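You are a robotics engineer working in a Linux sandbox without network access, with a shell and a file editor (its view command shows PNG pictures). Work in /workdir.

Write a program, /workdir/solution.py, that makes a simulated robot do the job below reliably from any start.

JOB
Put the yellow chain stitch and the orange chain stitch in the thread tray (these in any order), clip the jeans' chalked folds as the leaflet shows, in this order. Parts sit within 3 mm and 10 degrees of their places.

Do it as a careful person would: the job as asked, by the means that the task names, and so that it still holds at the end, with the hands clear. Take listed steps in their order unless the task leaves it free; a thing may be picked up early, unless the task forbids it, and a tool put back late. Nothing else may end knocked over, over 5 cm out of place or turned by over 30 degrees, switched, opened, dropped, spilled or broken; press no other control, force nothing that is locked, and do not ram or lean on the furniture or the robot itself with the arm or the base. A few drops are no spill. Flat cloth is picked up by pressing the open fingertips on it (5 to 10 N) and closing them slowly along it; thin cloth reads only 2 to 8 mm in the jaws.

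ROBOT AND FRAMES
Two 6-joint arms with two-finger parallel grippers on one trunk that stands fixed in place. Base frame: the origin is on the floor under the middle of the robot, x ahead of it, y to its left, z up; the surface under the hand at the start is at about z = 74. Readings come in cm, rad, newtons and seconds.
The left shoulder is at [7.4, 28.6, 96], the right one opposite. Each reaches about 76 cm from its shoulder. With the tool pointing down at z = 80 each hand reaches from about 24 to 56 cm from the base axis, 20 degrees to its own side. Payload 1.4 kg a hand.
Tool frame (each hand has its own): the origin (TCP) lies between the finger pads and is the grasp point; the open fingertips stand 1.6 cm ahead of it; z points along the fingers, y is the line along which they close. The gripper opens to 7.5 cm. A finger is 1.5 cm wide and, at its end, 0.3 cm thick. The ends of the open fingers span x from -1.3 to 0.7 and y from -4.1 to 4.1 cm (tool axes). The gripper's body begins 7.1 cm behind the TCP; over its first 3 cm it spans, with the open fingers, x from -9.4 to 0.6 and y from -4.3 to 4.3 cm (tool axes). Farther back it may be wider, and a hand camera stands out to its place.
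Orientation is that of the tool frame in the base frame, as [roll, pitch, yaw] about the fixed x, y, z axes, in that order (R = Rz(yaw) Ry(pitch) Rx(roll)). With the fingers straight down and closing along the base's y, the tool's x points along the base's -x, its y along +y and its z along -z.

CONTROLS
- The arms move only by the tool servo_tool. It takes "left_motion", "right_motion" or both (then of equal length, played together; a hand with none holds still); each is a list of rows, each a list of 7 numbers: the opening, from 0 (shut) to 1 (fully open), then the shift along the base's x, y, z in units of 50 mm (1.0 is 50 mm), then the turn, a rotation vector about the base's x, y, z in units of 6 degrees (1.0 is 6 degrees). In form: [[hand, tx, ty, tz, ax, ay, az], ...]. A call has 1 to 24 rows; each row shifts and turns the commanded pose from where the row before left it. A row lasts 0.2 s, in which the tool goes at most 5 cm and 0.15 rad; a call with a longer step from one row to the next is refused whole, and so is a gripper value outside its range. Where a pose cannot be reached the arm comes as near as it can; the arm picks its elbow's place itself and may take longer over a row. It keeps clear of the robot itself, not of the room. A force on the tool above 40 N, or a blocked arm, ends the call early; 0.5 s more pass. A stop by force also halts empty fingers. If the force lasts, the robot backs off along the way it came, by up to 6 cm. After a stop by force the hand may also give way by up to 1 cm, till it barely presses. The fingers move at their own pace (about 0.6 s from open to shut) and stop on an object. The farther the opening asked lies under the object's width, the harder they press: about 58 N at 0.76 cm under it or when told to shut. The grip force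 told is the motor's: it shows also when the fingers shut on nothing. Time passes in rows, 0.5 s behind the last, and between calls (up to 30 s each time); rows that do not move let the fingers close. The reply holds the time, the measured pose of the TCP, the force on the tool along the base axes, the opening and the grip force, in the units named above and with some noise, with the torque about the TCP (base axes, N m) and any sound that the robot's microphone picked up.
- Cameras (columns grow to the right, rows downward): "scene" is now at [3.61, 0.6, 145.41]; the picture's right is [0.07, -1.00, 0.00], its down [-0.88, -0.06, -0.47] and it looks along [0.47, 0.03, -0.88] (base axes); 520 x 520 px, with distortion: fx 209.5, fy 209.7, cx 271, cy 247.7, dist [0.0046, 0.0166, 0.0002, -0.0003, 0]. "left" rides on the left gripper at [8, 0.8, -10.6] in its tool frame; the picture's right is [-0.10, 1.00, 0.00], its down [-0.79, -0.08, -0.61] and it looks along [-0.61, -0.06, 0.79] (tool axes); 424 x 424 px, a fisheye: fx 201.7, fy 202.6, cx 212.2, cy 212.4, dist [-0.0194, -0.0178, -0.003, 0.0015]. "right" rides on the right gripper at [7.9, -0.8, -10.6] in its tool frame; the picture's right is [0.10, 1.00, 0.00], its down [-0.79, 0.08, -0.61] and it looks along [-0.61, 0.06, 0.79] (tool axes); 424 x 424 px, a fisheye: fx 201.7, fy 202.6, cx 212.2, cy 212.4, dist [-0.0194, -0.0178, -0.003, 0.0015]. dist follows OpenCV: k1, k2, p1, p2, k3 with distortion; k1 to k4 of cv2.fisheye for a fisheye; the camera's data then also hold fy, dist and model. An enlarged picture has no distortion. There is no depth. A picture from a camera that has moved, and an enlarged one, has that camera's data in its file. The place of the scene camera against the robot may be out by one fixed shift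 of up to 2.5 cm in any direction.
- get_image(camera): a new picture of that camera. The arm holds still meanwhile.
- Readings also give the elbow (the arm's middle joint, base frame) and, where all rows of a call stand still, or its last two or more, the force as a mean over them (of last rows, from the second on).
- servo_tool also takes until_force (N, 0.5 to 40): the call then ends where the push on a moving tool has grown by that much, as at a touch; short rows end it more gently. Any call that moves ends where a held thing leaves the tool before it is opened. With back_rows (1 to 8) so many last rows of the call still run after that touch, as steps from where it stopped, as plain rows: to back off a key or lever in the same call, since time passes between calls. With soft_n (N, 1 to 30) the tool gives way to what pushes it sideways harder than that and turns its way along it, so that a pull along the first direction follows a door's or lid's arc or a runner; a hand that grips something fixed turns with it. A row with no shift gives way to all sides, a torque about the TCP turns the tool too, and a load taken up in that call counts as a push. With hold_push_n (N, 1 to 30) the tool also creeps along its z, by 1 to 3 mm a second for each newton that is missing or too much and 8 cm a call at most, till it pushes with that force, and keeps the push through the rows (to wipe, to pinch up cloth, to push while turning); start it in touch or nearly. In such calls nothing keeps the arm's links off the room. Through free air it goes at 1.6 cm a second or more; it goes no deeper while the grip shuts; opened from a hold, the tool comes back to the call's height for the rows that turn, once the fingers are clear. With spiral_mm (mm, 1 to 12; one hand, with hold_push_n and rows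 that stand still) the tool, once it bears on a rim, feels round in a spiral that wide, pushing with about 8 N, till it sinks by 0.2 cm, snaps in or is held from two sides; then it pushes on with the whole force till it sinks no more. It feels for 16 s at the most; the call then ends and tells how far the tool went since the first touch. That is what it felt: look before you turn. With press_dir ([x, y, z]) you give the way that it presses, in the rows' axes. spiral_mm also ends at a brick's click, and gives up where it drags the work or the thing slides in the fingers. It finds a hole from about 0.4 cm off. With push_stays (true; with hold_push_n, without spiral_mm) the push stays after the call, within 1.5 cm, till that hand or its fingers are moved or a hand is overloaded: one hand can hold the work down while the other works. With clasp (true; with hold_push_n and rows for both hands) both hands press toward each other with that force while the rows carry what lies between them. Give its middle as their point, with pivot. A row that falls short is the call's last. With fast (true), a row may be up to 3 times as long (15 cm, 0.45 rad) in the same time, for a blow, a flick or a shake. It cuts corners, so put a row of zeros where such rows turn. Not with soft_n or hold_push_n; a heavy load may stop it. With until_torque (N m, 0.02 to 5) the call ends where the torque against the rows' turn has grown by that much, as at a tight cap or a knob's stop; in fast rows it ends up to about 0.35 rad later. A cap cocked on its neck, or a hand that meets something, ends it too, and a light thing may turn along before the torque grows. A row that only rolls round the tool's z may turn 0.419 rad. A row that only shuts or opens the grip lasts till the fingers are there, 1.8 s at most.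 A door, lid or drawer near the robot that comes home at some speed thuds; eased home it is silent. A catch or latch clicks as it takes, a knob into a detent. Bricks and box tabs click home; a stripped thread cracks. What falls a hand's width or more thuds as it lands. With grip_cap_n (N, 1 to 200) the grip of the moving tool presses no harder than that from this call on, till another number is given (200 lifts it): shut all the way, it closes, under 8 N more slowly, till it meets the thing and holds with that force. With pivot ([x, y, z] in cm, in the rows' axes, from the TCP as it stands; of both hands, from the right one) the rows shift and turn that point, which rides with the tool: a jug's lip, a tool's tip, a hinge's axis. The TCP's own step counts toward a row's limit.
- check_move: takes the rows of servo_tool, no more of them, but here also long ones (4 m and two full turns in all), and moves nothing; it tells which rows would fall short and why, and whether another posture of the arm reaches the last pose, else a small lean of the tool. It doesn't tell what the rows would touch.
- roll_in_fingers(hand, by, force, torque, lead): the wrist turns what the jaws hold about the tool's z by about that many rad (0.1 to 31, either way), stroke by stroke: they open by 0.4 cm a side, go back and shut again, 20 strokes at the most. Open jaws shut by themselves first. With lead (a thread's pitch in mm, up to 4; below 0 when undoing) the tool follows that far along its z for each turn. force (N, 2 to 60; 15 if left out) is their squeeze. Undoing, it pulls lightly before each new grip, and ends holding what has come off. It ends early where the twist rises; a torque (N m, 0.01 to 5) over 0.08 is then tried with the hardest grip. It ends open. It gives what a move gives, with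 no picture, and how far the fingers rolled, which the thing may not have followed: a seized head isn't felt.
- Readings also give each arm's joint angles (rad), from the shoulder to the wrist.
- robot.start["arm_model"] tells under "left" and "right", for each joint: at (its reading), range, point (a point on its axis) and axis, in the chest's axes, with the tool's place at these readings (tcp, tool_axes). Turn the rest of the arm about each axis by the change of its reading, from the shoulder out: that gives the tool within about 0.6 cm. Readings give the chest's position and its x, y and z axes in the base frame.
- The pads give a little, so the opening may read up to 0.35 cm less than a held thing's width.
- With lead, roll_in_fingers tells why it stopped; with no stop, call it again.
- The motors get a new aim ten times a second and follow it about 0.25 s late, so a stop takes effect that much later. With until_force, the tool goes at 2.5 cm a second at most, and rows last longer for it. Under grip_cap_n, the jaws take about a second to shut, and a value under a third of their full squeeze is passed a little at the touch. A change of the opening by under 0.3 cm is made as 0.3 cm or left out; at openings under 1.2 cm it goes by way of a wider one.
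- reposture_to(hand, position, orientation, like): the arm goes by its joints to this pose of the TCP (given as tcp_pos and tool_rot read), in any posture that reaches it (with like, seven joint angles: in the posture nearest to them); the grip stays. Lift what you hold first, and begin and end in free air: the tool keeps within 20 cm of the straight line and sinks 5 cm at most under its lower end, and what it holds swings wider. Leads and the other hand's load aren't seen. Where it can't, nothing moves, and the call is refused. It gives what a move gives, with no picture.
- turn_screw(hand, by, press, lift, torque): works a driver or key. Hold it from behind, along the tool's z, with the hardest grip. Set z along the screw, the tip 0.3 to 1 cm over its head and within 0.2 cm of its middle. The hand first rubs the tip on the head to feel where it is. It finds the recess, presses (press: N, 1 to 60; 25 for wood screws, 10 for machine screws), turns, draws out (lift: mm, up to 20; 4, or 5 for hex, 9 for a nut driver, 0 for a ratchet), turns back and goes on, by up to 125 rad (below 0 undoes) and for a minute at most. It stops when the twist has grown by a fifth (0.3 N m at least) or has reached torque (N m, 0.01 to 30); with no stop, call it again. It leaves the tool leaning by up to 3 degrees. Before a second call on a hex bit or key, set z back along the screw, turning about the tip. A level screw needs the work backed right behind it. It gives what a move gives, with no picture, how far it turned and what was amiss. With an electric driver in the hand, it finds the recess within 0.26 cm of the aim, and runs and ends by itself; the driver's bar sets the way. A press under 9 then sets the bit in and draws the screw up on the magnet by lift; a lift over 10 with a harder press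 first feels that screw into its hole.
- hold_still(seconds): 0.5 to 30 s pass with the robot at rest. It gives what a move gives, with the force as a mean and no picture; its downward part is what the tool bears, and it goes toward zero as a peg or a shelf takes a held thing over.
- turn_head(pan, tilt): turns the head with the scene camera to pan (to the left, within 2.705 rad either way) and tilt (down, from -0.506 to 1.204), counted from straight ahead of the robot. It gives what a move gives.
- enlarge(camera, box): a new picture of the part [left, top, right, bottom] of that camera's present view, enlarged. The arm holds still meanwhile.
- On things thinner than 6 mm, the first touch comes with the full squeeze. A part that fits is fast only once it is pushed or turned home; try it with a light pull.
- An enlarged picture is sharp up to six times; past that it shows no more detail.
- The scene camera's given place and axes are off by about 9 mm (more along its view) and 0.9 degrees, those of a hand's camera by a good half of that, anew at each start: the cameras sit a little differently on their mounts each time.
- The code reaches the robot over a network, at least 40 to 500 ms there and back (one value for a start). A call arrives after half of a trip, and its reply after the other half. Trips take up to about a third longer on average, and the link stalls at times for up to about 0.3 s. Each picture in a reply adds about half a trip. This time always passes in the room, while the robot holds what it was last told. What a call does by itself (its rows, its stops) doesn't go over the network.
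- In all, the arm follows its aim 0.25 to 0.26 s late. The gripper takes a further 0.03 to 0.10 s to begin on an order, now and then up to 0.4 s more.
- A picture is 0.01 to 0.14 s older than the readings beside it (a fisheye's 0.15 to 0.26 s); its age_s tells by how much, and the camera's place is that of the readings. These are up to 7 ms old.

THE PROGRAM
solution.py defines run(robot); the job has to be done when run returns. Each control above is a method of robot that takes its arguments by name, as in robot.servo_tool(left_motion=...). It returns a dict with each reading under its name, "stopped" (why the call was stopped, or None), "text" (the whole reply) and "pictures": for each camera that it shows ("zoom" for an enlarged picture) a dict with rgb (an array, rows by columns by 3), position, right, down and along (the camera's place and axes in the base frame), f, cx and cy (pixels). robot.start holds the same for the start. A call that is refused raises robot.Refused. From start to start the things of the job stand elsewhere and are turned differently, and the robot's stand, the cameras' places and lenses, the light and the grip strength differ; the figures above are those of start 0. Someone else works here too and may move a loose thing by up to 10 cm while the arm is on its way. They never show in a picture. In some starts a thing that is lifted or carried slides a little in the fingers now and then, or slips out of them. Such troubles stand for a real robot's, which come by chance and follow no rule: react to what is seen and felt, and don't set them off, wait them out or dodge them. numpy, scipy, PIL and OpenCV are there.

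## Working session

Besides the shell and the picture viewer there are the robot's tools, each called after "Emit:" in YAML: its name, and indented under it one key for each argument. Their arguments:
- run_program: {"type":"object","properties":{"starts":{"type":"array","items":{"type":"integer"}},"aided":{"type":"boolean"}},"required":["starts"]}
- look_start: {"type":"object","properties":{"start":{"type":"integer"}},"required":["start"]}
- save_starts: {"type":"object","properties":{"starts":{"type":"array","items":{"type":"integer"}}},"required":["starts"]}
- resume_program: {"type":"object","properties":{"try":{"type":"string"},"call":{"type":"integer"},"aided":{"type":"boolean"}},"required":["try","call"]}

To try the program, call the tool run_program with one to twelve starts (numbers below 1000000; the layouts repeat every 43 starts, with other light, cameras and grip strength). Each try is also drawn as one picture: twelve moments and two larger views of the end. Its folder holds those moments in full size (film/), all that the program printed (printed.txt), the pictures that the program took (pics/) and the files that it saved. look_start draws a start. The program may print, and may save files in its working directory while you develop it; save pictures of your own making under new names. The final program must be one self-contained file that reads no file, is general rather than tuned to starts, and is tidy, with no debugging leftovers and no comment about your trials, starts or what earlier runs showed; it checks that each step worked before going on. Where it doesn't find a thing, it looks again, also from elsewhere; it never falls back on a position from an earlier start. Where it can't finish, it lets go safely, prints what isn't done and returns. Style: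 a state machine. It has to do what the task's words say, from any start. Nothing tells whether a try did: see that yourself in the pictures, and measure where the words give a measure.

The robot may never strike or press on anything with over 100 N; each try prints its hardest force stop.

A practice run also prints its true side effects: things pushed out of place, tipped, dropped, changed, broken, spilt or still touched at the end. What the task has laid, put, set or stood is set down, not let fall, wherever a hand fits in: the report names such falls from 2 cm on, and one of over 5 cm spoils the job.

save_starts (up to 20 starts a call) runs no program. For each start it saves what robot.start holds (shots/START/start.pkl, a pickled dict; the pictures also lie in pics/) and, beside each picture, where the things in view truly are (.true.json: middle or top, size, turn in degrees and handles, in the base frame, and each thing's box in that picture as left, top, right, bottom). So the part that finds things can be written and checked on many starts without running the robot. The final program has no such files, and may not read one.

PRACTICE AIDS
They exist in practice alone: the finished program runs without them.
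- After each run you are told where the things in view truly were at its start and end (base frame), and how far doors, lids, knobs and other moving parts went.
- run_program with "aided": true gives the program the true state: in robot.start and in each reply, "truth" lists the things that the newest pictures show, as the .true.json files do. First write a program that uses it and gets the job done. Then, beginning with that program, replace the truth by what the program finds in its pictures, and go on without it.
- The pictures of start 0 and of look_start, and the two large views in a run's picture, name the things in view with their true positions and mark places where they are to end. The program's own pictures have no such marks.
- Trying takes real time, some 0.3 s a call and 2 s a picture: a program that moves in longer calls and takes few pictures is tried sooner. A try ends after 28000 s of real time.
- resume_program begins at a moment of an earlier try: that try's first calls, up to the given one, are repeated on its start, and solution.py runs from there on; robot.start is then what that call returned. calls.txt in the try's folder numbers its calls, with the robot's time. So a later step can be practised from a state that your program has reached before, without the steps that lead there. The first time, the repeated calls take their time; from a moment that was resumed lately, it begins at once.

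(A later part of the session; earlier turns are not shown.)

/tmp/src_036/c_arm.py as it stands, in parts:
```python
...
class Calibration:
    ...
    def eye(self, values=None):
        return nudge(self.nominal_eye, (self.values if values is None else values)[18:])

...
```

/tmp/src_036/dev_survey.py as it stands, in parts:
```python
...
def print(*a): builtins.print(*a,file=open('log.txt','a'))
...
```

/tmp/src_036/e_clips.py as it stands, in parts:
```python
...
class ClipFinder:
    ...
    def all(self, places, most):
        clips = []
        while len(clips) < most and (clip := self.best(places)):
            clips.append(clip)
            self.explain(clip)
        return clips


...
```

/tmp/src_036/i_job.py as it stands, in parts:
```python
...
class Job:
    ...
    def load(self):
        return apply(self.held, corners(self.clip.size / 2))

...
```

```bash
cd /workdir && cat runs/040_start42/printed.txt; python - <<'E'
import json,glob,os,numpy as np
B={30:(40.5,1),31:(50.5,6),32:(45.5,11),33:(50.5,-4),34:(50.5,6),35:(50.5,-9),36:(35.5,11),37:(50.5,1),38:(50.5,6),39:(35.5,-4),40:(55.5,1),41:(45.5,6)}
for s,(bx,by) in B.items():
    d=f'runs/039_start{s}'
    out=[]
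    for f in sorted(glob.glob(d+'/pics/*_zoom.json'),key=lambda f:int(os.path.basename(f).split('_')[0])):
        j=json.load(open(f)); n=int(os.path.basename(f).split('_')[0])
        p=j['position']; a=j['along']
        if p[2]>130 or n<140: continue
        k=(p[2]-78.5)/-a[2]
        out.append('%d:%d,%d'%(n,round(p[0]+k*a[0]-bx),round(p[1]+k*a[1]-by)))
    print(s,' '.join(out))
E
```

```text
30 145:17,-17 146:17,-17 150:7,-17 151:7,-17 156:0,-17 160:17,-37 161:17,-37 166:-7,-32 170:14,-32 174:20,-23 183:-2,27 194:-1,23 206:-2,29 216:16,-23 224:-1,22 237:-1,18 249:-2,24 259:9,-23 267:-1,15 280:-1,12 292:-2,15 302:2,-23 310:-1,9 320:-1,6 330:-1,9 340:-5,-24 348:-1,2 361:-1,-1 372:-1,1 382:27,-34 392:3,53 403:5,40 413:2,63 423:12,-45 431:7,23 444:7,19 455:6,28 465:17,-44 474:-9,22 488:-9,19 499:-9,23 508:-13,-41 517:-9,14 528:-9,12 538:-9,15
31 140:4,40 150:23,-17 151:23,-17 155:1,-18 156:1,-18 161:12,-17 162:12,-17 166:6,-34 167:6,-34 171:25,-27 179:-11,-41 188:21,10 205:17,11 217:33,9 226:2,-24 237:-3,-4 245:-4,-5 256:3,-4 267:1,-8 275:-1,-2 286:0,1 298:-1,-3 307:36,-20 319:-2,34 330:-2,28 342:-3,45 352:22,-23 360:-1,18 371:-1,14 383:-2,25 393:23,-23 402:-1,10 416:-1,6 428:-2,13 438:2,-34 447:-6,-1 452:-6,-2 462:-2,1 473:-5,-18 480:17,11 492:15,12 503:20,11 512:24,-39 520:-6,4 526:-7,3 536:-4,9 547:0,-14 555:16,6 566:14,7 577:19,6 588:28,-11 597:-10,45 608:-10,36 621:-12,56 631:-9,4 638:-8,6 645:-8,8 658:-9,4 668:-1,-40 677:-141,1 689:-93,4 701:-154,0
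32 147:-3,-17 148:-3,-17 152:3,-20 153:3,-20 157:9,-19 158:9,-19 163:16,-18 164:16,-18 168:-4,-24 178:-2,-25 187:-1,1 199:0,4 211:-1,-2 222:-4,-36 230:11,6 244:8,7 257:14,7 267:1,-45 274:21,1 288:18,2 300:34,1 309:16,-23 317:-1,16 328:-1,12 339:-2,17 350:19,-23 363:-1,7 373:-1,3 384:-2,9 395:-11,-31 404:7,6 415:8,8 426:7,4 437:-14,-43 444:7,-2 453:8,0 466:6,-7 477:0,-41 485:2,11 493:0,11 504:9,11 513:4,-18 521:-9,20 529:-9,18 540:-9,25
33 140:5,42 150:20,-16 151:20,-16 155:9,-17 156:9,-17 161:3,-16 166:2,-28 172:12,-23 177:29,-14 183:28,-32 187:26,-21 197:-3,48 212:-2,39 222:-4,55 234:14,-22 243:-1,29 254:-1,23 265:-2,35 274:16,-23 285:-1,19 296:-1,15 307:-1,22 317:0,-23 324:0,11 334:0,8 344:-1,13 354:24,-23 363:-1,10 376:0,6 387:-1,11 397:-10,-41 406:-7,6 413:-8,6 422:-4,8 433:-14,-1 442:8,14 455:-14,-1 463:-14,-1 473:-15,-1 483:-5,-14 491:17,11 498:17,11 509:26,11 520:65,-67 530:56,14 540:43,13 552:63,15 561:10,-26 571:-9,27 581:-9,23 591:-9,30 602:24,-28 612:4,11 622:1,10 632:7,11
34 141:19,-15 142:19,-15 146:3,-16 147:3,-16 152:14,-17 153:14,-17 157:-5,-22 161:30,-17 166:5,-35 173:-12,-25 185:1,14 194:0,14 206:0,14 215:4,-23 223:-11,5 233:-12,4 243:-12,9 254:-12,-20 262:0,-3 276:0,1 288:-1,-4 297:35,-20 307:-2,34 316:-2,30 328:-3,53 337:17,-22 345:-1,20 357:-1,16 367:-2,27 378:23,-23 386:-1,11 394:-1,8 405:-1,18 416:-4,-45 426:-6,-1 433:-7,-1 444:-4,1 454:-4,-20 463:19,11 472:15,12 483:20,11 492:12,-28 500:-5,0 507:-6,-1 517:-2,2 528:-4,-20 536:18,6 547:15,7 557:21,6 567:4,-34 577:-10,43 585:-10,35 598:-11,50 608:-8,3 615:-8,6 625:-8,7 637:-9,3 646:29,-25 654:2,10 663:2,10 676:13,11
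35 147:17,-17 148:17,-17 153:6,-18 154:6,-18 160:-4,-20 161:-4,-20 165:8,-32 170:18,-35 175:-6,-35 179:11,-24 187:-1,28 201:-1,23 212:-2,32 222:4,-24 230:-1,20 238:-1,17 250:-2,23 259:-1,-24 267:-1,16 280:-1,12 291:-1,18 301:12,-24 310:-1,9 323:-1,5 334:-1,10 344:19,-24 352:-1,8 364:-1,4 375:-1,9 385:3,-32 394:30,14 403:24,13 414:35,14 425:12,-37 433:22,8 445:17,8 455:26,8 464:-15,-34 472:-8,20 483:-8,17 496:-9,21 505:11,-47 516:-8,19 525:-8,16 535:-9,25
36 142:13,-16 143:13,-16 147:21,-15 151:3,-16 152:2,-16 157:10,-20 162:-2,-22 168:23,-27 172:7,-34 179:-7,-25 187:-1,7 197:-1,8 208:-1,6 219:1,-26 227:-1,0 237:-1,2 250:-1,-3 260:22,-23 268:-1,20 278:-1,16 291:-2,22 301:15,-23 309:-1,12 319:-1,9 331:-2,13 341:10,-22 349:-1,8 359:-1,4 369:-1,9 380:-10,-31 387:7,10 396:7,11 409:7,9 420:-4,-36 431:7,-5 448:7,-1 458:7,-8 467:19,-25 477:-10,33 488:-10,29 500:-10,36 510:1,-36 518:-10,19 527:-9,17 537:-10,22
37 147:19,-16 148:19,-16 152:1,-17 153:1,-17 157:10,-17 162:-4,-28 166:12,-30 167:12,-30 171:20,-36 176:1,-24 183:-5,6 190:-6,6 200:-3,8 212:-2,5 221:0,2 230:0,5 242:-1,1 252:33,-22 261:-2,45 270:-2,36 281:-3,52 291:4,-23 301:-1,19 310:-1,16 321:-2,26 331:13,-24 340:-1,11 350:-1,9 361:-2,15 372:20,-24 380:-1,9 394:-1,5 405:-1,10 416:-12,-30 423:-7,-2 433:-7,-3 444:-4,-1 455:-4,-20 461:17,11 475:15,11 486:24,10 496:9,-31 504:-6,-2 515:-7,-3 526:-3,0 538:-2,-25 546:21,5 555:17,6 567:25,6 576:8,-48 584:-9,26 595:-9,23 606:-9,31 616:14,-41 625:-3,-17 634:-3,-17 646:2,-24 658:-6,4 666:-2,-28 673:-8,-1 680:-8,1 690:-9,-5
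38 146:4,-16 147:4,-16 151:14,-17 152:14,-17 156:22,-17 161:-5,-29 165:24,-24 169:9,-35 174:22,-39 181:-11,-46 190:24,9 202:20,10 213:38,8 222:2,-24 229:-12,3 238:-12,3 249:-12,8 260:-12,-20 269:-1,-2 280:0,1 292:-1,-4 301:23,-23 311:-1,31 319:-1,27 331:-2,46 342:20,-23 351:-1,18 358:-1,15 370:-1,29 380:24,-24 390:-1,15 403:-1,9 415:-1,17 426:5,-40 437:-5,-1 444:-6,-2 454:-3,1 465:-5,-19 474:18,11 486:15,12 496:20,11 506:-15,-31 514:-7,-2 521:-7,-2 530:-4,-1 541:-5,-20 549:17,6 559:14,6 570:20,6 580:23,-38 592:-9,35 598:-9,34 613:-9,54 623:18,-24 632:-9,26 644:-9,20 655:-9,30
39 147:12,-18 148:12,-18 152:19,-17 157:2,-17 158:2,-17 162:20,-26 167:-3,-27 171:14,-40 175:10,-29 180:17,-24 189:-1,21 200:-1,19 211:-1,23 221:12,-24 229:-1,17 240:-1,14 251:-1,19 261:6,-24 268:-1,11 278:-1,9 289:-2,12 299:-1,-24 307:-1,4 317:-1,3 327:-1,5 337:-7,-24 344:-1,0 356:-1,-2 366:-1,0 376:18,-34 386:7,21 395:7,18 406:7,24 417:6,-51 429:7,15 439:7,13 450:7,17 460:4,-39 467:-8,17 474:-8,16 486:-9,19 497:-9,21 505:-9,19 516:-8,17 528:-9,20 539:-9,-34 546:-4,8 556:-6,8 567:-4,8
40 144:19,-17 145:19,-17 150:0,-19 151:0,-19 156:7,-22 157:7,-22 161:5,-37 165:-5,-35 170:17,-34 175:-5,-24 182:-8,7 193:-9,6 204:-7,10 215:-9,4 222:1,14 237:0,14 249:0,15 259:2,-24 266:-8,6 272:-9,6 284:-8,10 296:-8,5 303:1,11 317:0,10 330:1,12 340:7,-24 348:-5,-3 358:-6,-3 368:-3,-1 379:-3,-21 385:14,2 400:11,3 412:20,2 423:14,-25 429:-5,-3 434:-6,-3 447:-1,1 457:0,-27 464:21,-3 477:17,-2 488:27,-2 498:30,-21 507:-3,25 517:-2,16 529:-4,31 540:-1,-26 547:-7,-3 554:-7,-4 564:-4,-2 575:0,-26 583:21,11 595:22,11 606:31,11 616:0,-40 625:-9,-2 630:-9,-2 642:-7,2 652:22,-25 660:31,6 669:27,6 681:40,6 690:-10,-40 699:-12,-3 707:-12,-4 718:-15,0 728:77,-158 735:-8,13 742:-8,13 754:-8,13 763:9,-38 770:-11,-12 776:-11,-12 789:-12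,-11 798:-11,-14 805:32,10 813:20,9 824:43,11
41 145:16,-18 146:16,-18 150:0,-18 151:0,-18 157:8,-17 161:11,-28 165:-3,-29 170:9,-36 171:9,-36 179:-12,-24 189:1,14 197:0,14 209:0,15 218:16,-23 226:-2,31 237:-2,25 247:-3,38 257:11,-23 266:-2,20 275:-1,15 287:-2,22 296:3,-24 305:-1,12 315:-1,7 327:-2,12 337:19,-24 346:-1,8 357:-1,3 368:-2,8 378:-9,-40 385:-12,-2 393:-12,-2 403:-12,1 413:-11,-15 421:7,6 430:8,8 440:7,4 450:8,-34 457:-12,0 468:-12,-1 478:-13,3 489:-11,-16 495:7,1 504:8,3 517:7,-1 527:3,-48 536:-9,25 547:-9,21 558:-10,28 567:6,-47 576:-9,17 587:-9,14 598:-9,18
```

View /workdir/runs/040_start42/film.png

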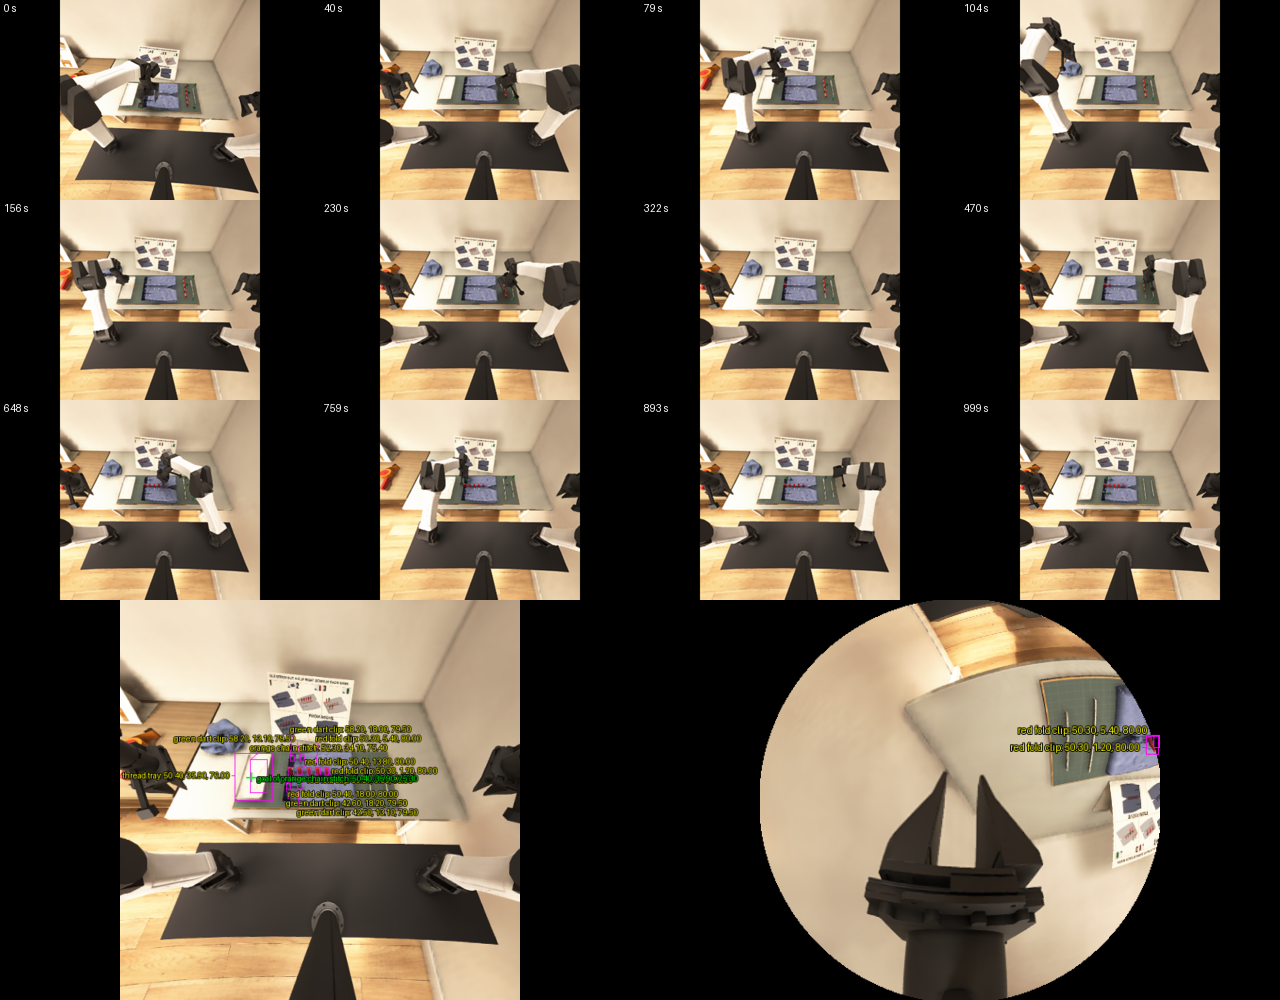

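```bash
cd /workdir && python - <<'E'
import json,glob,os,numpy as np,cv2
bx,by=50.5,6
d='runs/040_start42'
def proj(j,P):
    q=P-np.array(j['position']); z=q@j['along']
    return np.stack([j['f']*(q@j['right'])/z+j['cx'],j['f']*(q@j['down'])/z+j['cy']],-1)
def rect(f,x0,x1,y0,y1,z,res=20):
    j=json.load(open(f)); im=cv2.imread(f[:-5]+'.png')
    gx,gy=np.meshgrid(np.arange(x1,x0,-1/res),np.arange(y1,y0,-1/res),indexing='ij')
    uv=proj(j,np.stack([gx+bx,gy+by,np.full_like(gx,z)],-1)).astype(np.float32)
    ok=(uv>0).all() and (uv[...,0]<im.shape[1]).all() and (uv[...,1]<im.shape[0]).all()
    return cv2.remap(im,uv,None,cv2.INTER_CUBIC),ok,j
F=[f for f in sorted(glob.glob(d+'/pics/*_zoom.json'),key=lambda f:int(os.path.basename(f).split('_')[0])) if json.load(open(f))['position'][2]>130]
for name,box in (('tray corner',(-18,-8,26,38,75)),('jeans corner',(-18,-9,-22,-10,75))):
    ref=None;out=[]
    for f in F:
        t,ok,j=rect(f,*box)
        if not ok: continue
        g=cv2.cvtColor(t,cv2.COLOR_BGR2GRAY).astype(np.float32); g=cv2.GaussianBlur(g,(0,0),1.5)
        if ref is None: ref=g
        M=np.eye(2,3,dtype=np.float32)
        try: cc,M=cv2.findTransformECC(ref,g,M,cv2.MOTION_TRANSLATION,(3,100,1e-5))
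        except cv2.error: continue
        if cc>0.9: out.append('%s:(%.2f,%.2f)'%(os.path.basename(f).split('_')[0],-M[1,2]/20,-M[0,2]/20))
    print(name,' '.join(out))
out=[]
for f in sorted(glob.glob(d+'/pics/*_left.json')+glob.glob(d+'/pics/*_right.json'),key=lambda f:int(os.path.basename(f).split('_')[0])):
    j=json.load(open(f)); n=int(os.path.basename(f).split('_')[0]); p=j['position']; a=j['along']; k=(p[2]-78.5)/-a[2]
    out.append('%d%s:%d,%d'%(n,os.path.basename(f).split('_')[1][0],round(p[0]+k*a[0]-bx),round(p[1]+k*a[1]-by)))
print(' '.join(out))
last=[f for f in F if rect(f,-15,15,22,38,75.4)[1]][-1]
a=rect(last,-17,17,20,41,75.4)[0]
last2=[f for f in F if rect(f,-10,10,-7,15,78.5)[1]][-1]
b=rect(last2,-17,17,-12,20,78.5)[0]
print(last,last2)
cv2.imwrite('end_42.png',np.hstack([a,b]))
E
```

```text
tray corner 006:(0.00,0.00) 009:(-0.05,-0.08) 143:(-0.05,-0.07) 222:(-0.05,-0.08) 265:(-0.05,-0.07) 309:(-0.05,-0.07) 343:(-0.05,-0.07) 383:(-0.05,-0.07) 422:(-0.04,-0.07) 461:(-0.12,-0.10) 496:(-0.12,-0.11) 538:(-0.12,-0.11) 570:(-0.11,-0.11) 611:(-0.11,-0.11) 654:(-0.11,-0.11) 699:(-0.11,-0.11) 702:(-0.11,-0.11)
jeans corner 006:(0.00,-0.00) 008:(-0.06,-0.07) 142:(-0.09,-0.06) 221:(-0.09,-0.05) 264:(-0.09,-0.06) 308:(-0.09,-0.05) 342:(-0.09,-0.05) 382:(-0.09,-0.05) 421:(-0.09,-0.05) 460:(-0.41,-0.07) 495:(-0.41,-0.07) 537:(-0.41,-0.06) 569:(-0.41,-0.07) 610:(-0.41,-0.06) 653:(-0.41,-0.06) 698:(-0.41,-0.06) 701:(-0.41,-0.06)
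0l:-5,4 0r:-11,-53 13r:14,-25 19r:3,-21 26r:6,-38 31r:4,-14 38l:14,17 44l:3,9 51l:8,24 56l:9,3 62l:-3,5 68l:-3,8 83l:62,25 92l:-2,5 98l:2,10 115l:60,24 125l:-2,5 130l:-2,19 137l:3,40 148r:0,-19 153r:10,-19 160r:20,-19 165r:-6,-25 169r:11,-22 174r:25,-29 182l:-10,-36 191l:15,10 205l:10,11 216l:25,10 226r:0,-25 233r:-5,-6 245r:-6,-6 258r:-1,-6 269l:-1,-6 278l:-1,-1 290l:-1,2 303l:-1,-2 313r:6,-24 321r:-5,-6 326r:-5,-6 337r:-1,-6 347l:-1,-6 355l:-1,-5 365l:-1,-2 376l:-1,-6 386r:19,-24 393r:-1,18 404r:-1,14 416r:-2,23 427r:21,-23 435r:-1,10 443r:-1,5 455r:-1,12 464r:-10,-36 472r:-7,-4 480r:-8,-4 490r:-5,-2 501l:-6,-15 508l:15,11 520l:12,12 532l:16,11 541r:8,-25 548r:-7,-4 555r:-8,-4 564r:-5,-2 574l:-6,-15 582l:15,6 593l:12,7 605l:17,7 614r:29,-29 624r:-9,39 637r:-9,30 648r:-10,41 659r:23,-8 667r:-10,32 681r:-9,26 692r:-10,34
runs/040_start42/pics/702_zoom.json runs/040_start42/pics/701_zoom.json
```

View /workdir/end_42.png

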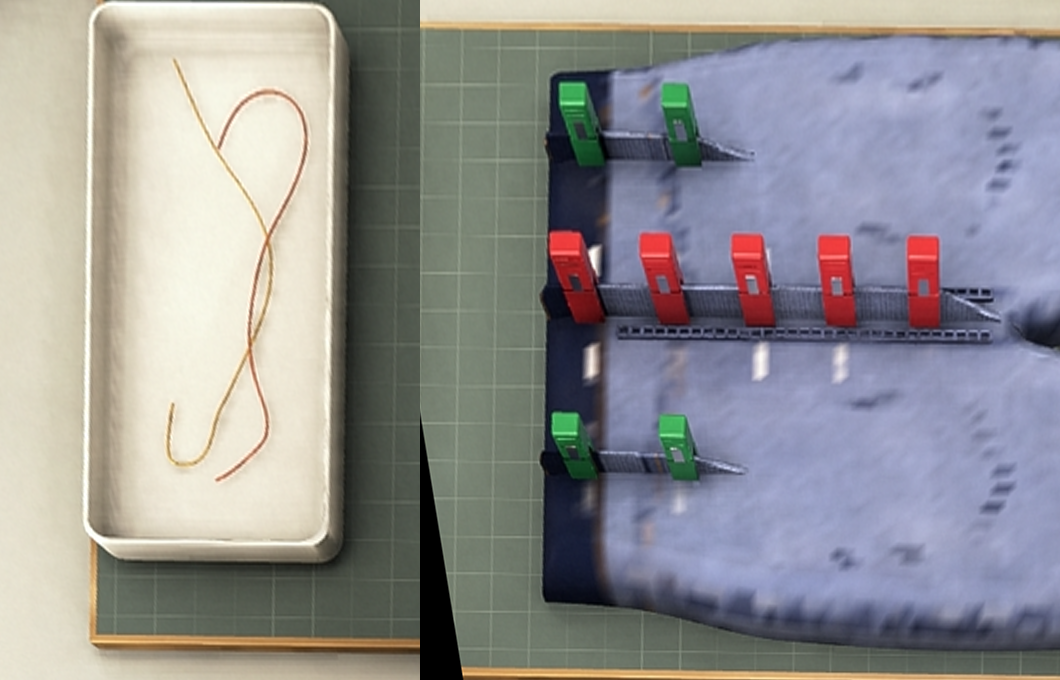

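```bash
cd /workdir && python - <<'E'
import json,glob,os,numpy as np,cv2
rows=[]
for s,ns in ((33,(422,433,442,455,463,473,483)),(39,(460,467,474,486,497,516,528))):
    t=[]
    for n in ns:
        im=cv2.imread(f'runs/039_start{s}/pics/{n:03d}_zoom.png'); im=cv2.resize(im,(280,280),interpolation=cv2.INTER_AREA)
        cv2.putText(im,f'{s}:{n}',(4,18),0,0.6,(255,0,255),2); t.append(im)
    rows.append(np.hstack(t))
cv2.imwrite('redo_039.png',np.vstack(rows))
E
cmp solution.py runs/040_start42/solution.py && echo "solution.py is the file that was tried"; grep -n "#" solution.py | grep -i "start \|trial\|run \|debug\|todo" ; grep -n "print(" solution.py
```

```text
solution.py is the file that was tried
180:    def footprint(self, points):
195:        view.clear = self.clear * np.prod([1 - self.footprint(points) for points in bodies], 0, np.float32)
1010:        inside &= view.footprint(band.reshape(-1, 3)) == 0
1410:                print('Stopping:', trouble)
1434:            print('Not done: the chain stitches were not both seen in the thread tray.')
1437:                print(f'Not done: no {colour} clip sits right at the mark at x = {mark[0]:.1f}, y = {mark[1]:.1f} cm.')
1865:            print('A hand could not be moved clear.')
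```

View /workdir/redo_039.png

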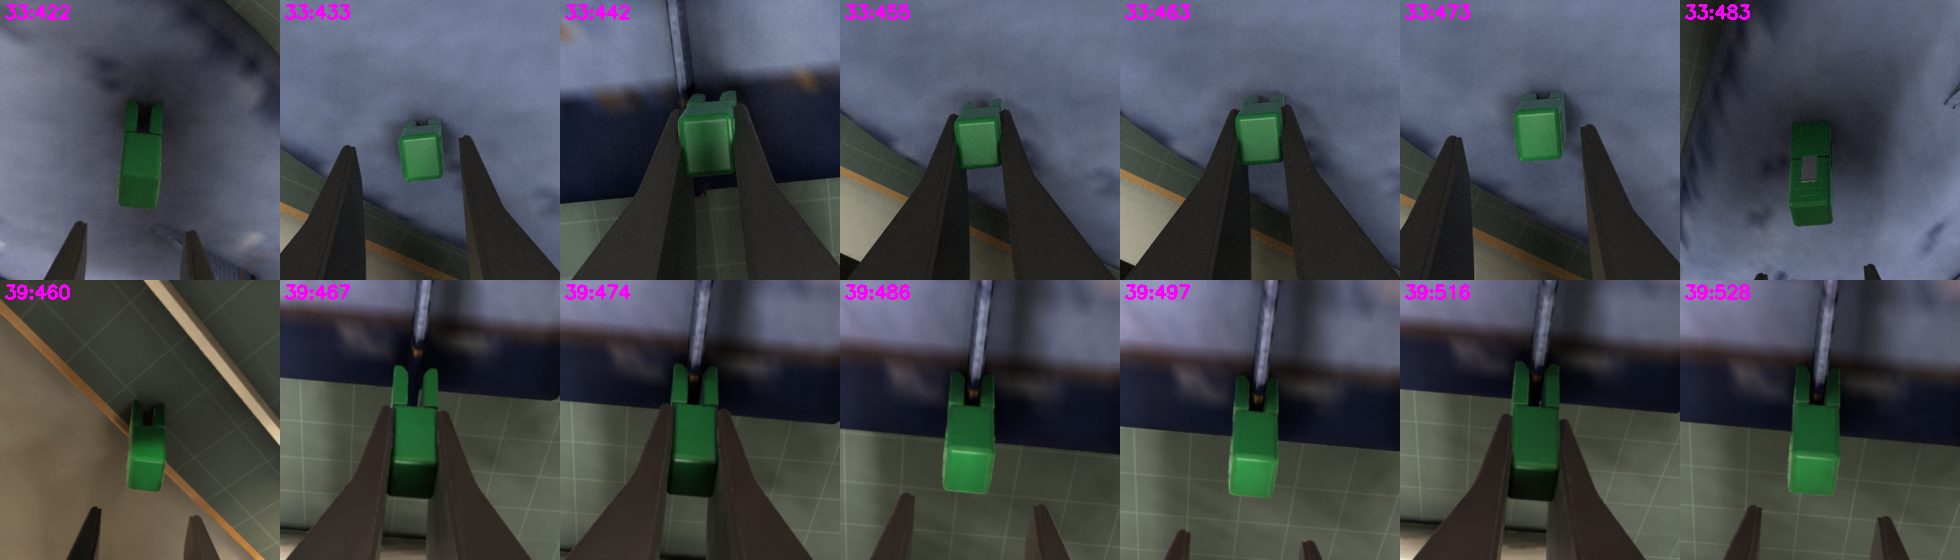

